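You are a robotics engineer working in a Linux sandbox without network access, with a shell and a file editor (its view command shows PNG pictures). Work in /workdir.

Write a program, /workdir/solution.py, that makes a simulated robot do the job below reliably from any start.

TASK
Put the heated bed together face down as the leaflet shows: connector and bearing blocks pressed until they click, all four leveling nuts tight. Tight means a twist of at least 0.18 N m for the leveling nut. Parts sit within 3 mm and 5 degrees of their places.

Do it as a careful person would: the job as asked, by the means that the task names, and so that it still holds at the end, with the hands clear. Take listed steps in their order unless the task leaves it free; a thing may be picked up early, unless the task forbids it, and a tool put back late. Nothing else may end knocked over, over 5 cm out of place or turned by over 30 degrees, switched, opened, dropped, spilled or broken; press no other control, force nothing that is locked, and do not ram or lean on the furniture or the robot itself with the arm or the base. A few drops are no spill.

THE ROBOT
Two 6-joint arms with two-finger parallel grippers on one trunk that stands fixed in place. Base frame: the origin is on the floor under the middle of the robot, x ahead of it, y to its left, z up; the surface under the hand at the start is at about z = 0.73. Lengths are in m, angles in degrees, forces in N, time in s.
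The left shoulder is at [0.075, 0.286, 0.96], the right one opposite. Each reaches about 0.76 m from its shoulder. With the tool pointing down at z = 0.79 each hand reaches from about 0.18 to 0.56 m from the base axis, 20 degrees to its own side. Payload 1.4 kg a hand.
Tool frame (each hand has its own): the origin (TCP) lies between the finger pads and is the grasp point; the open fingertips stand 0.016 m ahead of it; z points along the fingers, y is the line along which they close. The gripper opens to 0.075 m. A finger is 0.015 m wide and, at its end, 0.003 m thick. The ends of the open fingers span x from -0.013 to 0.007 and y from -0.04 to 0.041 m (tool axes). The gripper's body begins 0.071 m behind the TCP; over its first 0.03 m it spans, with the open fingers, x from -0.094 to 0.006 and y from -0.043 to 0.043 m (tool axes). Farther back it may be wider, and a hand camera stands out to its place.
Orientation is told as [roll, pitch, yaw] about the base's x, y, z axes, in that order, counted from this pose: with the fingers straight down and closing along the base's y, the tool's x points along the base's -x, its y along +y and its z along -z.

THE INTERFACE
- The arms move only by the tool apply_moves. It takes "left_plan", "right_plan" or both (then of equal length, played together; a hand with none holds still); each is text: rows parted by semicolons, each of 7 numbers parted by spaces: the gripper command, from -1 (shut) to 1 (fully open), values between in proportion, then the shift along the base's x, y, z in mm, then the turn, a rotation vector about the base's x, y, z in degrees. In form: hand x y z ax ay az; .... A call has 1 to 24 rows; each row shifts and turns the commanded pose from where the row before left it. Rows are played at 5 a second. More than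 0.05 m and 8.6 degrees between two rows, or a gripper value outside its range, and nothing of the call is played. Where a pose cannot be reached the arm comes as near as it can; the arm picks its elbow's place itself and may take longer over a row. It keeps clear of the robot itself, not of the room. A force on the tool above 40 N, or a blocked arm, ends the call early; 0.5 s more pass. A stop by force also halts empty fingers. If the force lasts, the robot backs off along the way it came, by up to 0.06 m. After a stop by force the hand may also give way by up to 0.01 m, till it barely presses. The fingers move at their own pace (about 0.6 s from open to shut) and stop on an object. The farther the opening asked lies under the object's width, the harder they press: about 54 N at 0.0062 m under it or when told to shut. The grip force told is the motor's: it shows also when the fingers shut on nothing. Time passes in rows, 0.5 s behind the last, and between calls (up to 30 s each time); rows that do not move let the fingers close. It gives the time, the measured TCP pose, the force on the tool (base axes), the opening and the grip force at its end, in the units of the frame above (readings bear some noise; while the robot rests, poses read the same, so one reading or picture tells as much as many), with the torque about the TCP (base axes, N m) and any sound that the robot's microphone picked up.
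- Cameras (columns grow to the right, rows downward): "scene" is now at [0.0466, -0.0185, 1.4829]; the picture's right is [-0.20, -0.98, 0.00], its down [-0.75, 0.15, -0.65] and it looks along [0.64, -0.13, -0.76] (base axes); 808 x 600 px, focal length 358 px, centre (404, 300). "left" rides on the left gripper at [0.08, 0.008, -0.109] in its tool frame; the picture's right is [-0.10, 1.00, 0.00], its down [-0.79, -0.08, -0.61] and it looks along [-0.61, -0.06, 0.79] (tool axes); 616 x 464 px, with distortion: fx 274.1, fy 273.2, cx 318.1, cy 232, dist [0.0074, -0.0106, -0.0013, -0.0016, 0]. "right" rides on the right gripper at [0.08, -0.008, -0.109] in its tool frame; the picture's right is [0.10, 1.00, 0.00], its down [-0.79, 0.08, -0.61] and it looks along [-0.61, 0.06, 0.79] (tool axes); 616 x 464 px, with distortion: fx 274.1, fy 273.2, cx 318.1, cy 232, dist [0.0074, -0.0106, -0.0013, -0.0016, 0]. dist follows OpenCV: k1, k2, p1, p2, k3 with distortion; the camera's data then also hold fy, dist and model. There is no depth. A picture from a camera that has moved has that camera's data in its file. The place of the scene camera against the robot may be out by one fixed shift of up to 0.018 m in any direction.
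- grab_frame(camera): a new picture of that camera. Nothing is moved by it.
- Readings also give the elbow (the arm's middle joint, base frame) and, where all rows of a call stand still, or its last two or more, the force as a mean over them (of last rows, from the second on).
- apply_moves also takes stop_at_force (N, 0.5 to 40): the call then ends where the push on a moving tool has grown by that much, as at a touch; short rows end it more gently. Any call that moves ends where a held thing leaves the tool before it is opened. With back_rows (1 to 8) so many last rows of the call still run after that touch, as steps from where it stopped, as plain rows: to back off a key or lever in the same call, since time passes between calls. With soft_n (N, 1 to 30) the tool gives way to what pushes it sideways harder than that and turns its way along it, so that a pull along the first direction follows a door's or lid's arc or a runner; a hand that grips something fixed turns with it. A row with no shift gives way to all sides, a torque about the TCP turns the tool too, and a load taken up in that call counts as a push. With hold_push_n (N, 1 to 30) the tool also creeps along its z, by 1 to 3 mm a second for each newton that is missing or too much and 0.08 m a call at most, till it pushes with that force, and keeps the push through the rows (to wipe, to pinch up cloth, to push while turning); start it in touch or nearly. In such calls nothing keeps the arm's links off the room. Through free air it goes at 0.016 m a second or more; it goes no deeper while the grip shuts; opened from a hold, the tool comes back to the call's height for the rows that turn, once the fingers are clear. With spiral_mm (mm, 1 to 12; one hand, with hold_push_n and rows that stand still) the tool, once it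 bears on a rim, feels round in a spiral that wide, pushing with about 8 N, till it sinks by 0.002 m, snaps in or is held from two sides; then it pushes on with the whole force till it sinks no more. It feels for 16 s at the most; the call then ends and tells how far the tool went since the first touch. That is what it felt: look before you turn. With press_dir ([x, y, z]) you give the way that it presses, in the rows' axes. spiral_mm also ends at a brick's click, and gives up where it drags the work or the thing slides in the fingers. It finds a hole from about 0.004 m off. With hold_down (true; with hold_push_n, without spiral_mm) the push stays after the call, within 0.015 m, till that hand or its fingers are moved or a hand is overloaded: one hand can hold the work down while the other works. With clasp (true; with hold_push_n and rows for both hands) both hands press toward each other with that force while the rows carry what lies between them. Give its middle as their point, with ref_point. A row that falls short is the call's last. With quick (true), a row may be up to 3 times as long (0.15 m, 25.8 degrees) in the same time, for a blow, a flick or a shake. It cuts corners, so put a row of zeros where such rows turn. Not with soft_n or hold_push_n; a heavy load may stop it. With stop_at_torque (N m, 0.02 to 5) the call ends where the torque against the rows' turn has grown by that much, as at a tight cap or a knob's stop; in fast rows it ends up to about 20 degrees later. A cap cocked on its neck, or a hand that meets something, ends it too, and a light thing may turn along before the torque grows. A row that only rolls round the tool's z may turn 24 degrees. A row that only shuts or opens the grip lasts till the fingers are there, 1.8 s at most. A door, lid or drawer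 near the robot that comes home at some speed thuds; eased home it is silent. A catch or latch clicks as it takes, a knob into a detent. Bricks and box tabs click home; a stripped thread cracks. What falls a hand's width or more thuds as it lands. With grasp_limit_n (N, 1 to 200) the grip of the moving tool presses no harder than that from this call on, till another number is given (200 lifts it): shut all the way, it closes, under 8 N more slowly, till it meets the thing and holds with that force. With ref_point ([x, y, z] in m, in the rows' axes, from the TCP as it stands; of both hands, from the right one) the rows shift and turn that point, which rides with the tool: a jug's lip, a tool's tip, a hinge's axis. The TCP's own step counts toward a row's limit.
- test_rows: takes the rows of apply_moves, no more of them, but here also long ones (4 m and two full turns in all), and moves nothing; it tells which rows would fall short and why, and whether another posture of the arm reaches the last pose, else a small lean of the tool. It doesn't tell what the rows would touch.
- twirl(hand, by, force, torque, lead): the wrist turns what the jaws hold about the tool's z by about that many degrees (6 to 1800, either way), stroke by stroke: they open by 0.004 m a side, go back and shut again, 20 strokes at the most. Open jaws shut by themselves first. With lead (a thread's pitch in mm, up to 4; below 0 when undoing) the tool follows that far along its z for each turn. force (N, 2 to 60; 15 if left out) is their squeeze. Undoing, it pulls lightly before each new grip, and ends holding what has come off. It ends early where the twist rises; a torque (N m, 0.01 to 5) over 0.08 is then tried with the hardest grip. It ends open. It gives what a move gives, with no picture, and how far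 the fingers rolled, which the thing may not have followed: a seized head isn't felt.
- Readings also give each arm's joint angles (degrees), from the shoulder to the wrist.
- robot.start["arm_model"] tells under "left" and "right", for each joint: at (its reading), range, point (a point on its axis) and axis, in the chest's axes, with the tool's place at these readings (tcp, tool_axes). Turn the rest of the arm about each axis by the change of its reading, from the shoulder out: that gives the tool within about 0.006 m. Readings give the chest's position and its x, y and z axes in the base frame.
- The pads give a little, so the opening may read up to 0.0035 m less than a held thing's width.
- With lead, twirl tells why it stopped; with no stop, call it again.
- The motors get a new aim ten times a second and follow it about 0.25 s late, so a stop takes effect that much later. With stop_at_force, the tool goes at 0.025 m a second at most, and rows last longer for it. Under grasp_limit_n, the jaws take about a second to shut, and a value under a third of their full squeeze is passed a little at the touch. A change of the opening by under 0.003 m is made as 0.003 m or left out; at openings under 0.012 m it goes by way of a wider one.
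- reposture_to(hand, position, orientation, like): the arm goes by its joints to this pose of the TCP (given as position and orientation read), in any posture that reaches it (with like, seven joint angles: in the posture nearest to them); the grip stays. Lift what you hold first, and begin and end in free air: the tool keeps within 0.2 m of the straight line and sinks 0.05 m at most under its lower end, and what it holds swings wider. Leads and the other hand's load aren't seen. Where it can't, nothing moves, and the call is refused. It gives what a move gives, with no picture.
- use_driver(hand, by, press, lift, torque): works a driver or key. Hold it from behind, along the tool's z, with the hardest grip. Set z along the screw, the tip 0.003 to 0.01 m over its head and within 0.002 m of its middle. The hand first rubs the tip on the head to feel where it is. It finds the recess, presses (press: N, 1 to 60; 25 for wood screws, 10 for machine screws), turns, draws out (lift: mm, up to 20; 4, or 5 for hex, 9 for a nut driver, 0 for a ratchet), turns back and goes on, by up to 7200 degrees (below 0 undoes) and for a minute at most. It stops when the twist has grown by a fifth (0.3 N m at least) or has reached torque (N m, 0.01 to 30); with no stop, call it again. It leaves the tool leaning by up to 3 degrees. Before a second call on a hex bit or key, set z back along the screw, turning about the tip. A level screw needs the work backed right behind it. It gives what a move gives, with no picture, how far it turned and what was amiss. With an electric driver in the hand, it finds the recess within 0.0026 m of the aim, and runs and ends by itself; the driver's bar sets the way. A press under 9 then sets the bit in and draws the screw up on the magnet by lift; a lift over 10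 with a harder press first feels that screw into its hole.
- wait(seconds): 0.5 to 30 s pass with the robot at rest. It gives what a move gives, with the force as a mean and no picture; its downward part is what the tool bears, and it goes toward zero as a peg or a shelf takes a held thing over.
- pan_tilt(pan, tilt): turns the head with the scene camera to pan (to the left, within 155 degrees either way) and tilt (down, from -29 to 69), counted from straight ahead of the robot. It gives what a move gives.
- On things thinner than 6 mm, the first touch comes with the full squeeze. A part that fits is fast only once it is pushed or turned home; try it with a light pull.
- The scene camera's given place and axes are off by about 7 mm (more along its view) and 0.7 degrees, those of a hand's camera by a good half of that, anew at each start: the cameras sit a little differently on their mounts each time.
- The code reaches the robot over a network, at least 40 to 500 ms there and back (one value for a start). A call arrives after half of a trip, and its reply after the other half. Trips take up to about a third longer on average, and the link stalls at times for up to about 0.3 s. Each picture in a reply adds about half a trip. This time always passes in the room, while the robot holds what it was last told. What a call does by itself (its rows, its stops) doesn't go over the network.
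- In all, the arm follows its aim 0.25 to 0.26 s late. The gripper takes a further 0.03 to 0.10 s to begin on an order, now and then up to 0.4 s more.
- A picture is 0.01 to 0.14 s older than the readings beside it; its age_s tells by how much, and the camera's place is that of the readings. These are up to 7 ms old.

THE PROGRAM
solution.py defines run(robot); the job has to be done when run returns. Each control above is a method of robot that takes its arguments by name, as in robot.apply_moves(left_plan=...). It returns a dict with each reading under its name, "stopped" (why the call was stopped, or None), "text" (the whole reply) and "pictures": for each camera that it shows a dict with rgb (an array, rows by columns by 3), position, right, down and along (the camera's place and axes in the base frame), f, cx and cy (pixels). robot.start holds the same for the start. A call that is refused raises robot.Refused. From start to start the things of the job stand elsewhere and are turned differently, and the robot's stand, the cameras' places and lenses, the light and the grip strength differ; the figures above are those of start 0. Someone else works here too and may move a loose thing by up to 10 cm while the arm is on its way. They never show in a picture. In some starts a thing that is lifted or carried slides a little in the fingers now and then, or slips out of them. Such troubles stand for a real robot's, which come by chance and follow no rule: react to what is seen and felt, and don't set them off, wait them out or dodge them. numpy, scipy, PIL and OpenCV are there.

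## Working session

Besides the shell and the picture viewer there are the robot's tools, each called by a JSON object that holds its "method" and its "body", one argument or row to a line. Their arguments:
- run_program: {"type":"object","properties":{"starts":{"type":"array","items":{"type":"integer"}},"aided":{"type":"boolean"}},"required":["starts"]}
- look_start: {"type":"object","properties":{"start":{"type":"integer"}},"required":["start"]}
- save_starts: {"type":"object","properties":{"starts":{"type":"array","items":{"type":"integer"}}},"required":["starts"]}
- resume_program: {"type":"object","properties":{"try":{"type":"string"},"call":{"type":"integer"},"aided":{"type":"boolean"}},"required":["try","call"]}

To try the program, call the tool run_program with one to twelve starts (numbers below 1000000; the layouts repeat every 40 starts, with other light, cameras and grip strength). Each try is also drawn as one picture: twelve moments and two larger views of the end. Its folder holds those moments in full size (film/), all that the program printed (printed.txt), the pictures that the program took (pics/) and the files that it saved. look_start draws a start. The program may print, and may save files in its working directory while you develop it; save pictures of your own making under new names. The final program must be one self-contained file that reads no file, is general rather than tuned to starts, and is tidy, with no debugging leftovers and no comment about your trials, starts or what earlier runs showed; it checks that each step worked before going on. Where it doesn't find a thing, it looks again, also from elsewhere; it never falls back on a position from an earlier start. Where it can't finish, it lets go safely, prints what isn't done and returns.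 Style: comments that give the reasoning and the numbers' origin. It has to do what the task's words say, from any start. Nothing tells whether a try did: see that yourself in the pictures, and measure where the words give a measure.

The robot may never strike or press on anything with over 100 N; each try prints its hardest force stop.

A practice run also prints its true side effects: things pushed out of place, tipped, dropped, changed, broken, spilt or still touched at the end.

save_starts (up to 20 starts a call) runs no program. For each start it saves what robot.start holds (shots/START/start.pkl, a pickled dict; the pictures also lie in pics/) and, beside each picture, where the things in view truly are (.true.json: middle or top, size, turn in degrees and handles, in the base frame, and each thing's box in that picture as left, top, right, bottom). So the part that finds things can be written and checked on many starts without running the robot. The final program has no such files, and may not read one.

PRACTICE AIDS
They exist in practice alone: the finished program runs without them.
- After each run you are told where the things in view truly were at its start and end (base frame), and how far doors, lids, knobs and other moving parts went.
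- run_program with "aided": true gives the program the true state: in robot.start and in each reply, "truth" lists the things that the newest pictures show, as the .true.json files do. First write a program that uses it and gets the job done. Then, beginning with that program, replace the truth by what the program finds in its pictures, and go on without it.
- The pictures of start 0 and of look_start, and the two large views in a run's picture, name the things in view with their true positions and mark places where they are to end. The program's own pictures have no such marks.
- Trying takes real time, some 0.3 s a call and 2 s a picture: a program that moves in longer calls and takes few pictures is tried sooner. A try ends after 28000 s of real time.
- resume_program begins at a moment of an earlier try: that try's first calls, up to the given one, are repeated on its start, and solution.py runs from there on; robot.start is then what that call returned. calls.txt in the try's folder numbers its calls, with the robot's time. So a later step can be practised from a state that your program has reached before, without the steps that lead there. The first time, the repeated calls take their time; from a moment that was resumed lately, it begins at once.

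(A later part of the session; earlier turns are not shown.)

```bash
cd /workdir; cat src/30_*.py src/40_*.py
```

```text
# ---------------------------------------------------------------------------
# The plate as a gauge. Its bright rim is a square of known size, so each picture
# of it tells where the camera is. A Kalman filter learns from that both where the
# plate lies and by how much each arm's readings are off.
# ---------------------------------------------------------------------------

RIM_HALF = 74 * MM  # to the middle of the bright line, which is 2 mm wide
RIM_OUT = np.repeat([rot_z(k * np.pi / 2)[:, 0] for k in range(4)], 48, axis=0)
RIM_ALONG = np.cross(UP, RIM_OUT)
RIM = RIM_OUT * RIM_HALF + RIM_ALONG * np.tile(np.linspace(-70, 70, 48), 4)[:, None] * MM
# What the arm's model leaves unexplained in a camera's pose.
POSE_NOISE = np.diag([(0.2 * MM) ** 2] * 3 + [rad(0.08) ** 2] * 3)


def plate_contrast(view, poses, sigma):
    """For poses of the plate in the camera's axes: how far it is colourless inside and board or table outside."""
    green, value = view.greenness(), view.rgb.max(2)
    board = ramp(green, 0.05, 0.15)
    level = np.median(value[green > 0.15]) if (green > 0.15).any() else 100.0
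    ground = blurred(np.maximum(board, ramp(value / level, 1.0, 1.3)).astype(np.float32), sigma)
    rim, out = RIM[2::4], RIM_OUT[2::4]
    points = np.vstack([rim - 5 * MM * out, rim + 7 * MM * out - 6 * MM * UP])
    pixels = view.lens(points @ poses[:, :3, :3].transpose(0, 2, 1) + poses[:, None, :3, 3])
    seen, level = view.shows(pixels), sample(ground, pixels)
    return ((level[:, len(rim):] - level[:, :len(rim)]) * (seen[:, len(rim):] & seen[:, :len(rim)])).mean(1)


def search_plate(view):
    """The plate's pose, but for quarter turns, from a picture of the whole table; and how clearly it shows."""
    def best(xs, ys, turns):
        poses = np.array([pose(rot_z(turn), (x, y, PLATE_Z)) for turn in turns for x in xs for y in ys])
        scores = plate_contrast(view, inverse(view.pose) @ poses, 1.5)
        return poses[scores.argmax()], scores.max()

    T, _ = best(np.arange(0.25, 0.78, 0.01), np.arange(-0.4, 0.4, 0.01), rad(np.arange(0, 90, 10)))
    near = np.arange(-5, 6) * 2 * MM
    return best(T[0, 3] + near, T[1, 3] + near, heading(T) + rad(np.arange(-8, 9, 2)))


def socket_side(view, T):
    """A score for each quarter turn of T: the white lettering lies opposite the white socket."""
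    x, y = np.meshgrid(np.arange(-28, 28.1, 1.0), np.arange(50, 66, 1.0))
    strip = np.stack([x, y, 0 * x], -1).reshape(-1, 3) * MM
    ends = np.abs(strip[:, 0]) > 18 * MM
    white, scores = view.rgb.min(2), []
    for k in range(4):
        turned = T @ pose(rot_z(k * np.pi / 2))
        socket = sample(white, view.project(apply(turned, strip + 6 * MM * UP)))
        letters = sample(white, view.project(apply(turned, -strip)))
        scores.append(socket[~ends].mean() - socket[ends].mean() + letters[ends].mean())
    return np.array(scores)


def rim_points(view, T, reach, hidden):
    """Looks for the bright line within reach (pixels) of where T puts it: model points, pixels, normals."""
    pixels = view.lens(apply(T, RIM))
    normals = unit(view.lens(apply(T, RIM + MM * RIM_ALONG)) - pixels) @ [[0, -1], [1, 0]]
    across = ((view.lens(apply(T, RIM + MM * RIM_OUT)) - pixels) * normals).sum(1)
    normals *= np.sign(across)[:, None]
    s = np.arange(-reach - 7, reach + 7.01, 0.25)
    profiles = sample(view.rgb[..., ::2].min(2), pixels[:, None] + normals[:, None] * s[:, None], cv2.INTER_CUBIC)
    slope = np.gradient(cv2.GaussianBlur(profiles, (9, 1), 1.5), axis=1)
    half = np.round(np.clip(np.abs(across), 0.9, 5) * 4).astype(int)[:, None]
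    middles, rows = np.flatnonzero(np.abs(s) <= reach), np.arange(len(RIM))[:, None]
    strength = np.minimum(slope[rows, middles - half], -1.5 * slope[rows, middles + half])
    middle, offset = middles[strength.argmax(1)][:, None], 0
    for sign in (1, -1):  # the line's middle lies halfway between its rising and its falling flank
        window = middle - sign * half + np.arange(-3, 4)
        peak = window[rows, (sign * slope[rows, window]).argmax(1)[:, None]]
        a, b, c = (sign * slope[rows, peak + np.arange(-1, 2)]).T
        offset += (s[peak[:, 0]] + 0.25 * np.clip(0.5 * (a - c) / np.minimum(a - 2 * b + c, -1e-6), -1, 1)) / 2
    visible = view.shows(pixels) & ~hidden
    found = visible & (strength.max(1) > 1)
    return RIM[found], (pixels + normals * offset[:, None])[found], normals[found], visible.sum()


def fit_pose(expected, doubt, step, groups, sigma, rounds=3):
    """Robust Gauss-Newton for the small motion of a thing from its expected pose, with covariance doubt.
    groups: (view, camera from outer axes, model points, pixels, normals). Gives motion, covariance, residuals."""
    prior = np.linalg.inv(doubt)
    for _ in range(rounds):
        T, rows, gaps = moved(expected, step), [], []
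        for view, into, points, pixels, normals in groups:
            arms = points @ T[:3, :3].T
            local = apply(into, arms + T[:3, 3])
            gaps.append(((view.lens(local) - pixels) * normals).sum(1))
            n = normals * view.focal / local[:, 2:]
            pull = np.c_[n, -(n * local[:, :2]).sum(1) / local[:, 2]] @ into[:3, :3]
            rows.append(np.hstack([pull, np.cross(arms, pull)]))
        J, gaps = np.vstack(rows), np.concatenate(gaps)
        weights = (0.7 * sigma * (1 + (gaps / sigma) ** 2)) ** -2
        covariance = np.linalg.inv(J.T @ (J * weights[:, None]) + prior)
        step = step - covariance @ (J.T @ (weights * gaps) + prior @ step)
    return step, covariance, gaps


def draw_plate(view, expected, doubt):
    """Where the plate is too uncertain to look for a thin line: draws poses, and narrows down on those that
    fit the colours. Gives the plate's motion from its expected pose."""
    random, step, spread = np.random.default_rng(0), np.zeros(6), doubt
    for sigma in (8, 6, 4, 3, 2, 2):
        steps = step + random.normal(size=(600, 6)) @ np.linalg.cholesky(spread * 2).T
        scores = plate_contrast(view, np.array([moved(expected, s) for s in steps]), sigma)
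        scores -= 0.002 * (steps @ np.linalg.inv(doubt) * steps).sum(1)
        elite = steps[np.argsort(-scores)[:25]]
        step, spread = elite.mean(0), np.cov(elite.T) + 0.02 * spread
    return step


def rim_hidden(T, covers):
    """The rim points that the camera sees at under 15 degrees (they glare) or behind one of the covers,
    which are (shape, pose on the plate). T: the plate in the camera's axes."""
    eye = inverse(T)[:3, 3]
    hidden = unit(eye - RIM)[:, 2] < math.sin(rad(15))
    for shape, place in covers:
        hidden |= shape.hides(apply(inverse(place), RIM), apply(inverse(place), eye), 1.5 * MM)
    return hidden


def fit_plate(view, expected, doubt, covers, step, widest):
    """Fits the rim, beginning at that motion from its expected pose (camera's axes). Gives the motion, its
    covariance, and the share and number of the visible rim points that agree."""
    hidden = rim_hidden(moved(expected, step), covers)
    for reach, sigma in ((widest, 0.4 * widest), (0.6 * widest, 0.2 * widest), (3, 0.7), (2, 0.35)):
        *found, visible = rim_points(view, moved(expected, step), reach, hidden)
        step, covariance, gaps = fit_pose(expected, doubt, step, [(view, np.eye(4), *found)], sigma)
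    agree = (np.abs(gaps) < 0.5).sum()
    return step, covariance, agree / max(visible, 1), agree


class Gauge:
    """The filter. Its state: the errors of the left arm, of the right arm, and the plate's x, y and turn."""

    def __init__(self, arms, plate):
        self.arms, self.plate = arms, plate
        self.forget()

    def forget(self):
        self.covariance = np.diag(np.r_[ARM_DOUBT, ARM_DOUBT, 0, 0, 0] ** 2)
        self.loosen(12 * MM, rad(3))

    def loosen(self, shift, turn):
        """The plate may have been moved by about that much."""
        self.covariance[-3:, -3:] += np.diag([shift ** 2, shift ** 2, turn ** 2])

    def update(self, arm, view, covers=(), strained=False):
        """Learns from a hand camera's picture and sets the picture's pose. Gives the number of rim points that
        were used: 0 if too little of the rim is in view, None if the rim is not where it should be."""
        def seen_from_camera(change):
            plate = moved(self.plate, np.array([change[-3], change[-2], 0, 0, 0, change[-1]]))
            return inverse(arm.camera(view.state, arm.errors + change[:30])) @ plate

        expected = seen_from_camera(np.zeros(33))
        first = 30 * SIDES.index(arm.side)
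        C = np.zeros((6, 63))
        C[:, np.r_[first:first + 30, 60:63]] = np.transpose(
            [difference(seen_from_camera(change), expected) for change in np.eye(33) * 1e-6]) / 1e-6
        lever = np.eye(6)  # the camera's own small turns show as shifts of the plate
        lever[:3, 3:] = np.cross(expected[:3, 3] - (0, 0, 0.13), np.eye(3))
        doubt = C @ self.covariance @ C.T + lever @ POSE_NOISE @ lever.T * (60 if strained else 1)
        view.pose = self.plate @ inverse(expected)
        if (view.shows(view.lens(apply(expected, RIM))) & ~rim_hidden(expected, covers)).sum() < 30:
            return 0
        blur = math.sqrt(np.trace(doubt[:3, :3])) * view.focal[0] / norm(expected[:3, 3])  # in pixels
        fits = [fit_plate(view, expected, doubt, covers, np.zeros(6), np.clip(3 * blur, 4, 10))]
        if blur > 3 and (fits[0][2] < 0.8 or fits[0][3] < 100):
            fits.append(fit_plate(view, expected, doubt, covers, draw_plate(view, expected, doubt), 10))
        step, covariance, share, agree = max(fits, key=lambda fit: fit[3])
        if share < 0.5 or agree < 15 or step @ np.linalg.solve(doubt, step) > 60:
            return None
        if strained:
            view.pose = self.plate @ inverse(moved(expected, step))
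            return agree
        gain = self.covariance @ C.T @ np.linalg.inv(doubt)
        change = gain @ step
        self.covariance -= gain @ (doubt - covariance) @ gain.T
        self.covariance = (self.covariance + self.covariance.T) / 2
        for i, side in enumerate(SIDES):
            self.arms[side].errors += change[30 * i:30 * i + 30]
        self.plate = moved(self.plate, np.array([change[-3], change[-2], 0, 0, 0, change[-1]]))
        view.pose = self.plate @ inverse(moved(expected, step))
        return agree


# ---------------------------------------------------------------------------
# Finding the parts: first as spots in a view from above that is put together
# from several pictures, then exactly, by fitting their edges.
# ---------------------------------------------------------------------------

CELL = 2.5 * MM
MAP_X, MAP_Y = np.meshgrid(np.arange(0.17, 0.84, CELL), np.arange(-0.6, 0.6, CELL), indexing="ij")


def from_above(views, heights, images):
    """Lays images(view), a list of them, onto the table's map and averages over the views, the sharper ones
    counting more. Gives the maps, and where any view saw the table."""
    points = np.stack([MAP_X, MAP_Y, heights + 0 * MAP_X], -1).astype(np.float32)
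    total, weights = 0, 0
    for view in views:
        pixels, ray = view.project(points).astype(np.float32), view.eye - points
        distance = np.linalg.norm(ray, axis=-1)
        weight = view.shows(pixels) * (ray[..., 2] / distance) ** 3 / distance
        total = total + np.array([sample(image.astype(np.float32), pixels) for image in images(view)]) * weight
        weights = weights + weight
    return (total / np.maximum(weights, 1e-9)).astype(np.float32), weights > 0.2


def outline_match(image, shape, turns, band):
    """The pose on the map where the image is highest in a band within the shape's outline and lowest in one
    around it, and that contrast."""
    n = int((shape.radius + band) / CELL) + 2
    best, cells = (-np.inf, None), np.stack(np.mgrid[-n:n + 1, -n:n + 1], -1).reshape(-1, 2) * CELL
    for turn in turns:
        points = np.c_[cells, np.full(len(cells), shape.corners[:, 2].min() + 2 * MM)] @ rot_z(turn)
        inside = (shape.distance(points) < 0).reshape(2 * n + 1, -1).astype(np.uint8)
        square = np.ones((2 * round(band / CELL) + 1,) * 2, np.uint8)
        inner, outer = inside - cv2.erode(inside, square), cv2.dilate(inside, square) - inside
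        scores = cv2.filter2D(image, -1, (inner / inner.sum() - outer / outer.sum()).astype(np.float32))
        i = np.unravel_index(scores.argmax(), scores.shape)
        best = max(best, (scores[i], pose(rot_z(turn), (MAP_X[i], MAP_Y[i], BOARD_Z))), key=lambda b: b[0])
    return best[::-1]


def find_board(views):
    (green,), _ = from_above(views, BOARD_Z, lambda view: [ramp(view.greenness(), 0.05, 0.15)])
    T, _ = outline_match(green, BOARD, rad(np.arange(0, 180, 4)), 25 * MM)
    return outline_match(green, BOARD, heading(T) + rad(np.arange(-4, 4.1, 0.4)), 8 * MM)[0]


def ground(board, points):
    """The height of the board or the table under these points."""
    local = apply(inverse(board), points)
    return np.where((np.abs(local[..., :2]) < BOARD.corners[:, :2].max(0)).all(-1), BOARD_Z, TABLE_Z)


def spots(views, board, kinds):
    """For each kind, the places that have its colour and size, as (strength, point), the clearest first."""
    def images(view):
        red, blue, light = view.colours
        return [view.tint(kind) for kind in kinds] + [ramp(blue + 0.15 * red, 0.1, -0.2) * ramp(red, 0.3, 0.5), light]

    def disc(image, inner, outer):
        distance = np.hypot(*np.mgrid[-16:17, -16:17]) * CELL
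        kernel = ((distance >= inner) & (distance < outer)).astype(np.float32)
        return cv2.filter2D(image, -1, kernel / kernel.sum())

    heights = ground(board, np.stack([MAP_X, MAP_Y, 0 * MAP_X], -1)) + 10 * MM
    (*maps, brass, light), seen = from_above(views, heights, images)
    # Just behind the board stands the leaflet, with pictures of all the parts.
    local = apply(inverse(board), np.stack([MAP_X, MAP_Y, 0 * MAP_X], -1))
    seen &= local[..., 1] * np.sign(board[0, 1]) < 0.165
    found = {}
    for kind, image in zip(kinds, maps):
        if kind is CARRIAGE:
            T, contrast = outline_match(image * seen, kind.shape, rad(np.arange(0, 180, 5)), 10 * MM)
            found[kind] = [(contrast, T[:3, 3] + 12 * MM * UP)]
            continue
        around = disc(image, 1.3 * kind.spot, 2 * kind.spot)
        strength = disc(image, 0, kind.spot) - 1.5 * around
        if kind is NUT:  # shadows are dark, too, but have no brass in the middle
            strength = (strength + around) * ramp(disc(brass, 0, 7 * MM) - disc(brass, 9 * MM, 16 * MM), -0.03, 0.1)
        if kind is CONNECTOR:  # on the white table only its shading gives it away
            even = cv2.medianBlur(np.clip(light * 100 + 128, 0, 255).astype(np.uint8), 21) / 100 - 1.28
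            uneven = np.minimum(np.abs(light - even), 0.3).astype(np.float32)
            shading = disc(uneven, 0, 1.3 * kind.spot) - disc(uneven, 2 * kind.spot, 3 * kind.spot)
            strength = np.maximum(strength, 4 * shading * ramp(disc(image, 0, 1.5 * kind.spot), 0.5, 0.8))
        strength = strength * seen
        peaks = np.argwhere((strength >= cv2.dilate(strength, np.ones((11, 11)))) & (strength > 0.08))
        found[kind] = sorted(((strength[i, j], np.array([MAP_X[i, j], MAP_Y[i, j], heights[i, j]])) for i, j in peaks),
                             key=lambda spot: -spot[0])
    return found


class Sight:
    """One picture, prepared for fitting one kind of part. blockers: (shape, pose) of what may hide it."""

    def __init__(self, view, kind, blockers=()):
        self.view, self.shape, self.blockers = view, kind.shape, blockers
        self.tint = view.tint(kind).astype(np.float32)
        self.near_tint = 0.3 + 0.7 * cv2.dilate(self.tint, np.ones((5, 5)))
        smooth = blurred(view.rgb, 0.6)
        self.slopes = [cv2.Sobel(smooth, -1, dx, 1 - dx, scale=1 / 8) for dx in (1, 0)]

    def edges(self, T):
        """The edge points in sight, with their pixels and normals; and which lie on the outline, where the
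        normal points outwards."""
        view, eye = self.view, apply(inverse(T), self.view.eye)
        points, tangents = self.shape.edges(eye)
        world = apply(T, points)
        pixels = view.project(world)
        keep = view.shows(pixels) & ~self.shape.hides(points, eye, -0.15 * MM)
        for shape, place in self.blockers:
            keep &= ~shape.hides(apply(inverse(place), world), apply(inverse(place), view.eye), -0.3 * MM)
        points, tangents, pixels = points[keep], tangents[keep], pixels[keep]
        rays = unit(points - eye)
        sideways = unit(np.cross(rays, tangents))
        normals = unit(view.project(apply(T, points + 0.1 * MM * tangents)) - pixels) @ [[0, -1], [1, 0]]
        normals *= np.sign(((view.project(apply(T, points + 0.1 * MM * sideways)) - pixels) * normals).sum(1))[:, None]
        left, right = (self.shape.hides(points + s * MM * sideways + 0.2 * rays, eye, 0) for s in (1, -1))
        normals[left & ~right] *= -1
        return points, pixels, normals, left != right

    def crossing(self, pixels, normals):
        """How strongly the colour changes across these edges and not along them, 0 to 1."""
        gx, gy = (sample(slope, pixels) for slope in self.slopes)
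        nx, ny = normals[..., :1], normals[..., 1:]
        across, along = np.linalg.norm(gx * nx + gy * ny, axis=-1), np.linalg.norm(gx * ny - gy * nx, axis=-1)
        return np.maximum(across - along, 0) / (across + 12) * sample(self.near_tint, pixels)

    def match(self, T, shifts):
        """How well the part at T fits the picture for each of these shifts in pixels, about 0 to 1."""
        _, pixels, normals, outline = self.edges(T)
        if outline.sum() < 8:
            return np.zeros(len(shifts))
        if len(shifts) > 1:
            pixels, normals, outline = (a[::len(a) // 70 + 1] for a in (pixels, normals, outline))
        at = pixels + shifts[:, None]
        inside, outside = (sample(self.tint, (at + s * normals)[:, outline]) for s in (-2.5, 2.5))
        return self.crossing(at, normals).mean(1) + 0.3 * (inside - 0.7 * outside).mean(1)

    def edge_points(self, T, reach):
        """For each edge point, the clearest change of colour within reach pixels; as a group for fit_pose."""
        points, pixels, normals, _ = self.edges(T)
        s = np.arange(-reach - 0.75, reach + 0.76, 0.25)
        at = pixels[:, None] + normals[:, None] * s[:, None]
        profiles = sample(self.view.rgb, at, cv2.INTER_CUBIC)
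        slope = np.linalg.norm(profiles[:, 4:] - profiles[:, :-4], axis=2)
        a, b, c = slope[:, :-2], slope[:, 1:-1], slope[:, 2:]
        worth = ((b >= a) & (b > c) & (b > 7)) * np.sqrt(b) * np.exp(-(s[3:-3] / reach) ** 2)
        worth = worth * sample(self.near_tint, at[:, 3:-3])
        pick = np.arange(len(points)), worth.argmax(1)
        offset = s[3:-3][pick[1]] + 0.125 * (a - c)[pick] / np.minimum((a - 2 * b + c)[pick], -1e-6)
        found = worth[pick] > 0
        targets = pixels + normals * offset[:, None]
        return self.view, inverse(self.view.pose), points[found], targets[found], normals[found]


def refine(sights, expected, doubt, start=None, reaches=(4, 3, 2, 1.5, 1.5)):
    """The pose that fits the edges best, given its expected value and covariance (about the part's middle);
    and how well it fits."""
    middle = pose(p=sights[0].shape.centre)
    step = np.zeros(6) if start is None else difference(start @ middle, expected @ middle)
    for reach in reaches:
        T = moved(expected @ middle, step) @ inverse(middle)
        groups = [sight.edge_points(T, reach) for sight in sights]
        groups = [(view, into, points - middle[:3, 3], *rest) for view, into, points, *rest in groups]
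        step, _, _ = fit_pose(expected @ middle, doubt, step, groups, reach / 3, rounds=2)
    T = moved(expected @ middle, step) @ inverse(middle)
    return T, np.mean([sight.match(T, np.zeros((1, 2)))[0] for sight in sights])


def spread(shift, turn, axes=np.eye(3), lever=np.zeros(3)):
    """A pose's covariance from its doubts along and about these axes, in mm and degrees.
    lever: from the point about which the thing turns to its middle."""
    A = np.kron(np.eye(2), axes)
    A[:3, 3:] = np.cross(axes.T, lever).T
    return A @ np.diag(np.r_[np.multiply(shift, (MM,) * 3), rad(np.multiply(turn, (1,) * 3))] ** 2) @ A.T


def likely_poses(sights, turns, point, reach, count):
    """Tries the part in each of these turns within reach of the point. Gives the best few poses."""
    centre, tried = sights[0].shape.centre, []
    for R in turns:
        T, score = pose(R, point - R @ centre), 0
        normal, wanted = np.diag([1e-3, 1e-3, 0.02]), np.zeros(3)  # with one picture, the height stays
        for sight in sights:
            size = sight.view.pixel_size(point)
            steps = np.arange(-reach / size, reach / size + 1, 2)
            shifts = np.stack(np.meshgrid(steps, steps), -1).reshape(-1, 2)
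            scores = sight.match(T, shifts)
            score += scores.max()
            J = (sight.view.project(point + MM * np.eye(3)) - sight.view.project(point)).T / MM * size
            normal, wanted = normal + J.T @ J, wanted + J.T @ shifts[scores.argmax()] * size
        tried.append((score, shifted(T, np.linalg.solve(normal, wanted))))
    best = []
    for _, T in sorted(tried, key=lambda t: -t[0]):
        if len(best) < count and all(norm(difference(T, other)[3:]) > rad(16) for other in best):
            best.append(T)
    return best


def board_edge(board, point):
    """How far the point lies outside the board's nearest edge, and that edge's outward direction."""
    local = apply(inverse(board), point)[:2]
    beyond = np.abs(local) - BOARD.corners[:, :2].max(0)
    axis = beyond.argmax()
    return beyond[axis], board[:3, axis] * np.sign(local[axis])


def lowest(kind, T):
    return apply(T, kind.shape.corners)[:, 2].min()


def fit_part(kind, views, board, point, blockers=()):
    """The pose of a part that lies near the point, and how well that fits the pictures."""
    sights = [Sight(view, kind, blockers) for view in views]
    beyond, outward = board_edge(board, point)
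    leans = [0, 18, 36] if abs(beyond) < kind.shape.radius + 6 * MM and kind is not CARRIAGE else [0]
    turns = []
    for rest in kind.rests:
        span = kind.period if abs(rest[2, 2]) > 0.99 else 2 * np.pi if kind.period else np.pi
        for turn in np.arange(0, max(span, 1e-6), min(rad(15), 4 * MM / kind.shape.radius)):
            turns += [rot(np.cross(UP, outward) * rad(lean)) @ rot_z(turn) @ rest for lean in leans]
    fits = [refine(sights, T, spread(4, 12)) for T in likely_poses(sights, turns, point, 11 * MM, 6)]
    T, score = max(fits, key=lambda fit: fit[1])
    # What all but lies flat does lie flat, and then the fit has only three unknowns.
    for rest in kind.rests:
        up = T[:3, :3] @ rest[2]
        if not kind.period and abs(rest[2, 2]) < 0.5:  # a round part may lie on any line of its side
            up = unit(UP - T[:3, 2] * T[2, 2])
        if angle_between(up, UP) < rad(7):
            flat = pose(turn_onto(up, UP) @ T[:3, :3])
            flat = shifted(flat, apply(T, kind.shape.centre) - apply(flat, kind.shape.centre))
            sink = ground(board, apply(flat, kind.shape.centre)) - lowest(kind, flat)
            if abs(sink) < 2.5 * MM:
                flat = shifted(flat, sink * UP)
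            return refine(sights, flat, spread((2, 2, 0.7), (0.3, 0.3, 5)), reaches=(2, 1.5, 1.5))
    return T, score
```

```bash
cd /workdir; cat src/50_*.py src/60_*.py src/70_*.py
```

```text
# ---------------------------------------------------------------------------
# Getting about. One arm works at a time while the other waits at its side.
# ---------------------------------------------------------------------------

# The assembly's top is at 0.795; nothing else on the table is as tall.
SAFE_Z = 0.812
# The plate that carries both arms: it reaches 0.16 m ahead, at a height of 0.89 m.
STAND_FRONT, STAND_HALF_WIDTH, STAND_TOP = 0.19, 0.47, 0.93
RESERVE = rad([3, 3, 12, 4, 4, 4])  # how far corrections may go beyond the joint ranges that are planned with


def tool_axes(azimuth, tilt, lean=0.0):
    """Fingers down with the camera looking towards azimuth, then tilted that way, then leaned sideways."""
    return rot_z(azimuth) @ rot_y(-tilt) @ rot_x(lean) @ POINTING_DOWN


def bearing(arm, point):
    return math.atan2(point[1] - ARM_BASE[arm.side][1], point[0] - ARM_BASE[arm.side][0])


def hand_points(T, opening=FULL_OPENING):
    return apply(T, gripper_points(round(opening / MM))[0])


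def hits_stand(points):
    return ((points[:, 0] < STAND_FRONT) & (np.abs(points[:, 1]) < STAND_HALF_WIDTH) & (points[:, 2] < STAND_TOP)).any()


def eased(n):
    """n shares of a way that begins and ends gently."""
    t = np.arange(1, n + 1) / n
    return 0.5 * t + 0.5 * t * t * (3 - 2 * t)


def line(arm, goal, step=12 * MM):
    """The joints along a straight way of the tool, or None if part of it is out of reach."""
    start = arm.tool()
    gap = difference(goal, start)
    n = int(max(norm(gap[:3]) / step, norm(gap[3:]) / rad(6))) + 1
    way = [arm.solve(moved(start, gap * t), -RESERVE) for t in eased(n)]
    return None if any(q is None for q in way) else way


def travel(arm, q, load=np.zeros((0, 3))):
    """Goes to these joints over the top of everything. load: the corners of what is held, in the tool's axes."""
    points = np.vstack([gripper_points(round(arm.opening / MM))[0], load])

    def lifted(q, z):
        """The shoulder is drawn back until the hand is high enough, which no reach can hinder."""
        for _ in range(4):
            T = arm.tool(arm.state(q))
            world = apply(T, points)
            short = max(z - world[:, 2].min(), 0.02 * hits_stand(world))
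            if short < 2 * MM:
                break
            q = q - np.eye(6)[1] * short / max(0.2, norm((T[:3, 3] - ARM_BASE[arm.side])[:2]))
        return q

    def risen(q):
        """The way straight up from these joints to the safe height."""
        T = arm.tool(arm.state(q))
        rise = SAFE_Z - apply(T, points)[:, 2].min()
        n = int(rise / (15 * MM)) + 1 if rise > 4 * MM else 0
        way = [arm.solve(shifted(T, UP * rise * t), -RESERVE) for t in eased(n)]
        return [q] + [p for p in way if p is not None]

    up, down = risen(arm.q), risen(q)[::-1]
    gap = down[0] - up[-1]
    shift = difference(chain(arm.side, down[0])[0], chain(arm.side, up[-1])[0])
    n = int(max(np.abs(gap).max() / rad(6), norm(shift[:3]) / 0.03, norm(shift[3:]) / rad(6))) + 1
    across = [lifted(up[-1] + gap * t, SAFE_Z) for t in eased(n)]
    if not arm.glide(up[1:] + across + down[1:] + [q]):
        raise Trouble(f"the {arm.side} arm was stopped on its way: {arm.reply['stopped']}")
    if arm.adrift or (np.abs(arm.q - q) > 1.5 * LAG + rad(0.5)).any():
        arm.anchor(q)


def park(arm):
    """Beside the table's near corner, out of the scene camera's way and of the other arm's."""
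    out = 1 if arm.side == "left" else -1
    q = arm.solve(pose(tool_axes(out * rad(15), 0), (0.29, out * 0.43, 0.96)))
    if np.abs(q - arm.q).max() > rad(5):
        travel(arm, q)


def viewpoints(arm, point, aside):
    """Joints and camera poses that show the point from the safe height, that angle clear of the fingertips."""
    out = []
    for turn, tilt in itertools.product(rad(np.arange(-75, 76, 25)), rad(np.arange(-24, 41, 8))):
        T = pose(tool_axes(bearing(arm, point) + turn, tilt))
        eye = (T @ arm.mount)[:3, 3]
        ray = rot(T[:3, 1] * aside) @ unit(-eye)
        nearest = (SAFE_Z + 2 * MM - hand_points(T)[:, 2].min() + eye[2] - point[2]) / max(-ray[2], 0.05)
        for distance in (nearest, nearest + 0.04, nearest + 0.09):
            there = shifted(T, point - distance * ray - eye)
            q = arm.solve(there)
            if distance < 0.42 and q is not None and not hits_stand(hand_points(there)):
                out.append((q, there @ arm.mount))
                break
    return out


# ---------------------------------------------------------------------------
# The work place: what is where, and looking.
# ---------------------------------------------------------------------------

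class Cell:
    def __init__(self, robot):
        self.robot = robot
        self.arms = {side: Arm(robot, side) for side in SIDES}
        self.gauge = self.board = None
        self.loose = []    # the parts that lie about
        self.mounted = []  # (shape, pose on the plate) of the parts that are in place

    @property
    def plate(self):
        return self.gauge.plate

    def assembly(self):
        return [(PLATE, self.plate)] + [(shape, self.plate @ place) for shape, place in self.mounted]

    def obstacles(self, but=None):
        return self.assembly() + [(part.kind.shape, part.pose) for part in self.loose if part is not but]

    def use(self, arm):
        park(self.arms[SIDES[1 - SIDES.index(arm.side)]])
        return arm

    def scene(self):
        for arm in self.arms.values():
            park(arm)
        return View(self.robot.grab_frame(camera="scene")["pictures"]["scene"])

    def snap(self, arm):
        """A hand camera's picture, posed by the arm's model, with the hand's own outline marked."""
        view = View(self.robot.grab_frame(camera=arm.side)["pictures"][arm.side])
        view.arm, view.state, view.opening = arm, arm.state(), arm.opening
        self.mark_hand(view)
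        return view

    def mark_hand(self, view):
        view.pose, view.tool = view.arm.camera(view.state), view.arm.tool(view.state)
        view.free[3:-3, 3:-3] = 1
        for side in (1, -1):
            view.cover(apply(view.tool, finger(view.opening, side) * MM), 3 if view.arm.calibrated else 14)
        view.cover(apply(view.tool, np.array(list(itertools.product((-94, 8), (-45, 45), (-58, -75)))) * MM), 6)

    def find_plate(self):
        """Finds the plate with the scene camera, looking more and more steeply if it does not show."""
        for pan, tilt in ((0, 60), (15, 50), (-15, 68)):
            self.robot.pan_tilt(pan=pan, tilt=tilt)
            view = self.scene()
            T, contrast = search_plate(view)
            if contrast > 0.35:
                self.gauge = Gauge(self.arms, T @ pose(rot_z(socket_side(view, T).argmax() * np.pi / 2)))
                return view
        raise Trouble("the bed plate is not to be seen")

    def gauge_poses(self, arm):
        """Joints from which the plate is in view, drawn so that they differ as much as working poses do."""
        random, centre, out = np.random.default_rng(1), self.plate[:3, 3], []
        camera = View(self.robot.start["pictures"][arm.side])
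        for _ in range(3000):
            turn, tilt, lean = rad(random.uniform((-80, -25, -25), (80, 35, 25)))
            place = np.r_[centre[:2] + random.uniform((-0.36, -0.33), (0.0, 0.33)), random.uniform(0.85, 0.95)]
            T = pose(tool_axes(bearing(arm, place) + turn, tilt, lean), place)
            camera.pose = T @ arm.mount
            pixel = camera.project(centre)
            if 130 < pixel[0] < 490 and 60 < pixel[1] < 215 and norm(camera.eye - centre) < 0.4:
                q, points = arm.solve(T, rad(3)), hand_points(T)
                if q is not None and points[:, 2].min() > SAFE_Z + 0.02 and not hits_stand(points - (0.02, 0, 0.02)):
                    out.append(q)
        return out

    def calibrate(self):
        """Shows each camera the plate from nine poses, each as unlike the earlier ones as can be."""
        views = []
        for arm in self.arms.values():
            poses, visited, good = np.array(self.gauge_poses(self.use(arm))), [], 0
            while good < 9:
                if len(visited) > 16 or not len(poses):
                    raise Trouble(f"the {arm.side} camera does not see the plate well enough")
                weights = (2, 1, 1, 1.5, 1.5, 0.7)  # for how far each joint ranges
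                apart = [np.linalg.norm((poses - q) * weights, axis=1) for q in visited]
                worth = np.min(apart, axis=0) if visited else -np.linalg.norm(poses - poses.mean(0), axis=1) * 5
                visited.append(poses[(worth - 0.15 * np.abs(poses - arm.q).max(1)).argmax()])
                travel(arm, visited[-1])
                views.append(self.snap(arm))
                good += bool(self.gauge.update(arm, views[-1]))
            arm.calibrated = True
        # The first pictures were weighed about a poor guess, so all are gone through once more.
        self.gauge.forget()
        for view in views:
            self.mark_hand(view)
            self.gauge.update(view.arm, view)
        for view in views:
            self.mark_hand(view)
        scores = sum(socket_side(view, self.plate) for view in views)
        self.gauge.plate = self.plate @ pose(rot_z(scores.argmax() * np.pi / 2))
        return views

    def look(self, arm, held=(), strained=False):
        """A picture from where the arm is; the plate, if in view, sets it and the arm's model right.
        held: (shape, pose) of what is in the hand. strained: the arm bears on something, and so is bent."""
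        view = self.snap(arm)
        covers = [(PLATE, pose(p=-2 * MM * UP)), *self.mounted, *((s, inverse(self.plate) @ T) for s, T in held)]
        view.on_plate = self.gauge.update(arm, view, covers, strained)
        for shape, place in self.mounted:
            if shape is CARRIAGE.shape:  # it hides much of the rim, but makes as good a gauge itself
                others = [(s, self.plate @ T) for s, T in covers[1:] if s is not shape]
                doubt = spread(2, 0.7) if strained else spread(0.7, 0.25)
                T, score = refine([Sight(view, CARRIAGE, others)], self.plate @ place, doubt, None, (7, 5, 3, 2, 1.5))
                if score > 0.4:
                    view.pose, view.on_plate = self.plate @ place @ inverse(T) @ view.pose, 99
        return view

    def look_at(self, arm, point, earlier=()):
        """A close picture of the point, from a side that the earlier pictures did not take."""
        def cost(option):
            q, camera = option
            ray = camera[:3, 3] - point
            apart = min([angle_between(ray, view.eye - point) for view in earlier] + [rad(50)])
            return norm(ray) + 0.1 * abs(angle_between(ray, UP) - rad(35)) - 0.3 * apart + 0.03 * norm(q - arm.q)

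        options = viewpoints(arm, point, rad(8)) or viewpoints(arm, point, rad(28))
        if not options:
            raise Trouble(f"the {arm.side} camera cannot be brought near {point.round(2)}")
        travel(self.use(arm), min(options, key=cost)[0])
        return self.look(arm)


# ---------------------------------------------------------------------------
# Choosing how to hold a part: one grip has to suit both where it lies and where
# it goes.
# ---------------------------------------------------------------------------

class Part:
    def __init__(self, kind, T):
        self.kind, self.pose = kind, T

    @property
    def centre(self):
        return apply(self.pose, self.kind.shape.centre)


class Grip:
    """tool: the tool's pose on the part. point: the part's pinched point. width: the part's, between the pads.
    cost: less is firmer."""

    def __init__(self, tool, point, width, cost):
        self.tool, self.point, self.width, self.cost = tool, point, width, cost


# Where a part can be pinched, in mm: the turn of the closing line from the part's y, the width, the points.
HOLDS = {
    RELIEF: [(0, 16, [(x, 0, 4.5) for x in (-4, -1, 2)]), (90, 16.9, [(22, 16, 8), (22, 22, 8)])],
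    CONNECTOR: [(0, 12, [(0, 0, 14.5)]), (90, 18, [(0, 0, 14.5)])],
    SHORT_SPACER: [(0, 16, [(0, 0, 7.5)])],
    TALL_SPACER: [(0, 16, [(0, 0, 9), (0, 0, 12)])],
    CARRIAGE: [(0, 44, [(0, 0, 2)]), (90, 22, [(x, y, 2) for x in (-55, 55) for y in (-38, 38)])],
    BLOCK: [(0, 32, [(0, 0, 15)]), (90, 26, [(0, 0, 15)])],
    NUT: [(0, 38, [(0, 0, 7.7)])],
}


@functools.lru_cache(None)
def grips_for(kind):
    """The fingertips reach 3 to 12 mm past the pinched point, at any tilt about the closing line."""
    grips = []
    for turn, width, points in HOLDS[kind]:
        for point, side, tilt, past in itertools.product(points, (0, 180), range(-120, 121, 6), (3, 5, 8, 12)):
            R = tool_axes(rad(turn + side), rad(tilt))
            tool = pose(R, (np.array(point) - (16 - past) * R[:, 2]) * MM)
            lever = norm((np.array(point) * MM - kind.shape.centre)[:2])
            grips.append(Grip(tool, np.array(point) * MM, width * MM, 4 / past + lever / 0.04))
    return grips


def twins(kind, T):
    """The poses in which the part looks the same as at T. For round parts the first has its y level."""
    if not kind.period:
        T = T @ pose(rot_z(math.atan2(T[2, 1], T[2, 0])))
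    poses = [T @ pose(rot_z(turn)) for turn in np.arange(0, 2 * np.pi - 1e-6, kind.period or rad(15))]
    if kind in (SHORT_SPACER, TALL_SPACER) and T[2, 2] < 0.9:
        poses += [P @ pose(rot_x(np.pi), 2 * kind.shape.centre) for P in poses]
    return poses


@functools.lru_cache(None)
def finger_shape(opening_mm):
    return Shape(wedges=[finger(opening_mm * MM, side) for side in (1, -1)])


def clearance(T, opening, board, obstacles):
    """The least distance of the hand at T from the ground and from the obstacles, which are (shape, pose).
    Only the fingers are known well, so the rest of the hand counts as 6 mm nearer."""
    points, on_fingers = gripper_points(round(opening / MM))
    world, margin = apply(T, points), np.where(np.arange(len(points)) < on_fingers, 0, 6 * MM)
    least = (world[:, 2] - ground(board, world) - margin).min()
    for shape, place in obstacles:
        local = apply(inverse(place), world)
        near = np.linalg.norm(local - shape.centre, axis=1) < shape.radius + 15 * MM
        if near.any() and least > 0:
            least = min(least, (shape.distance(local[near]) - margin[near]).min(),
                        finger_shape(round(opening / MM)).distance(apply(inverse(T) @ place, shape.points)).min())
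    return least


def posture_cost(arm, T):
    """None if the tool cannot be there and 35 mm above; else a cost that grows with tilt and near the limits."""
    if T[2, 2] > -0.6 or abs(T[2, 1]) > 0.5:
        return None
    both = [arm.solve(T), arm.solve(shifted(T, 35 * MM * UP))]
    if both[0] is None or both[1] is None or hits_stand(hand_points(shifted(T, 35 * MM * UP))):
        return None
    spare = np.minimum(np.array(both) - JOINT_LOW, JOINT_HIGH - np.array(both)).min(0)
    wrist = unit(T[:3, :3] @ WRIST_TO_TCP)  # the hand is stiffest when the wrist stands over the fingertips
    return (np.exp(-spare / rad(12)).sum() + (angle_between(wrist, -UP) / rad(30)) ** 2 + (both[0][4] / rad(45)) ** 2
            + (T[2, 1] / 0.15) ** 2)


def best_stance(arm, grip, poses, gap, board, obstacles):
    """Of these poses of the part, the one at which the grip suits the arm best: (cost, pose), or None."""
    costs = [(posture_cost(arm, P @ grip.tool), i) for i, P in enumerate(poses)]
    best = None
    for cost, i in sorted(c for c in costs if c[0] is not None):
        if best and best[0] < cost:
            break
        room = clearance(poses[i] @ grip.tool, grip.width + 2 * gap, board, obstacles)
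        if room > 1 * MM:
            cost += 3 * math.exp(-(room - MM) / MM)
            if not best or cost < best[0]:
                best = cost, poses[i]
    return best


PICK_GAP, RELEASE_GAP = 6 * MM, 3 * MM  # between each pad and the part


class Carry:
    """One move of a part: by which arm and grip, from which pose to which."""

    def __init__(self, cost, arm, grip, start=None, goal=None):
        self.cost, self.arm, self.grip, self.start, self.goal = cost, arm, grip, start, goal


class Planner:
    def __init__(self, cell, part):
        self.cell, self.part, self.obstacles = cell, part, cell.obstacles(part)

    def extend(self, carries, start=None, goal=None, bound=np.inf):
        """These carries, with the best of the start or goal poses put in. With a bound, only the best one."""
        out = []
        for carry in carries:
            if carry.cost > bound:
                break
            found = best_stance(carry.arm, carry.grip, start or goal, PICK_GAP if start else RELEASE_GAP,
                                self.cell.board, self.obstacles)
            if found:
                ends = (found[1], carry.goal) if start else (carry.start, found[1])
                out.append(Carry(carry.cost + found[0] * (0.5 if start else 1), carry.arm, carry.grip, *ends))
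                bound = min(bound, out[-1].cost) if bound < np.inf else bound
        return sorted(out, key=lambda carry: carry.cost)

    def free_places(self):
        """Level places with room for the hand around them, spread over what the arms reach well."""
        x, y = np.meshgrid(np.arange(0.25, 0.52, 0.015), np.arange(-0.36, 0.37, 0.015))
        points = np.stack([x, y, 0 * x], -1).reshape(-1, 3)
        points[:, 2] = ground(self.cell.board, points)
        size = self.part.kind.shape.radius
        room = np.min([shape.distance(apply(inverse(T), points + 8 * MM * UP)) for shape, T in self.obstacles], 0)
        level = np.abs([board_edge(self.cell.board, p)[0] for p in points]) > size + 12 * MM
        places = []
        for wish in ((0.33, 0), (0.4, 0.2), (0.4, -0.2), (0.3, 0.1), (0.3, -0.1)):
            cost = np.linalg.norm(points[:, :2] - wish, axis=1) - 2 * np.minimum(room, size + 0.05)
            places.append(points[np.where(level & (room > size + 15 * MM), cost, np.inf).argmin()])
        return np.unique(places, axis=0)

    def first_carry(self, goals):
        """The carry to the goal; or, if that is none or a poor one, to a place from where there is a better."""
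        kind, starts = self.part.kind, twins(self.part.kind, self.part.pose)
        grips = sorted((Carry(g.cost, arm, g) for arm in self.cell.arms.values() for g in grips_for(kind)),
                       key=lambda carry: carry.cost)
        puts = self.extend(grips, goal=goals)
        best = self.extend(puts, start=starts, bound=99)
        cost, final = (best[0].cost, True) if best else (99, False)
        if puts and cost > puts[0].cost + REGRIP_COST:
            takes = self.extend(grips, start=starts)
            for place, turn in itertools.product(self.free_places(), np.arange(0, max(kind.period, 0.1), rad(30))):
                between = twins(kind, pose(rot_z(turn), place))
                second = self.extend(puts, start=between, bound=cost - REGRIP_COST)
                first = second and self.extend(takes, goal=between, bound=3 * (cost - REGRIP_COST - second[0].cost))
                if first and first[0].cost / 3 + second[0].cost + REGRIP_COST < cost:
                    best, cost, final = first, first[0].cost / 3 + second[0].cost + REGRIP_COST, False
        if not best:
            raise Trouble(f"no grip brings the {kind.name} to its place")
        return best[0], final


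REGRIP_COST = 1.0
```

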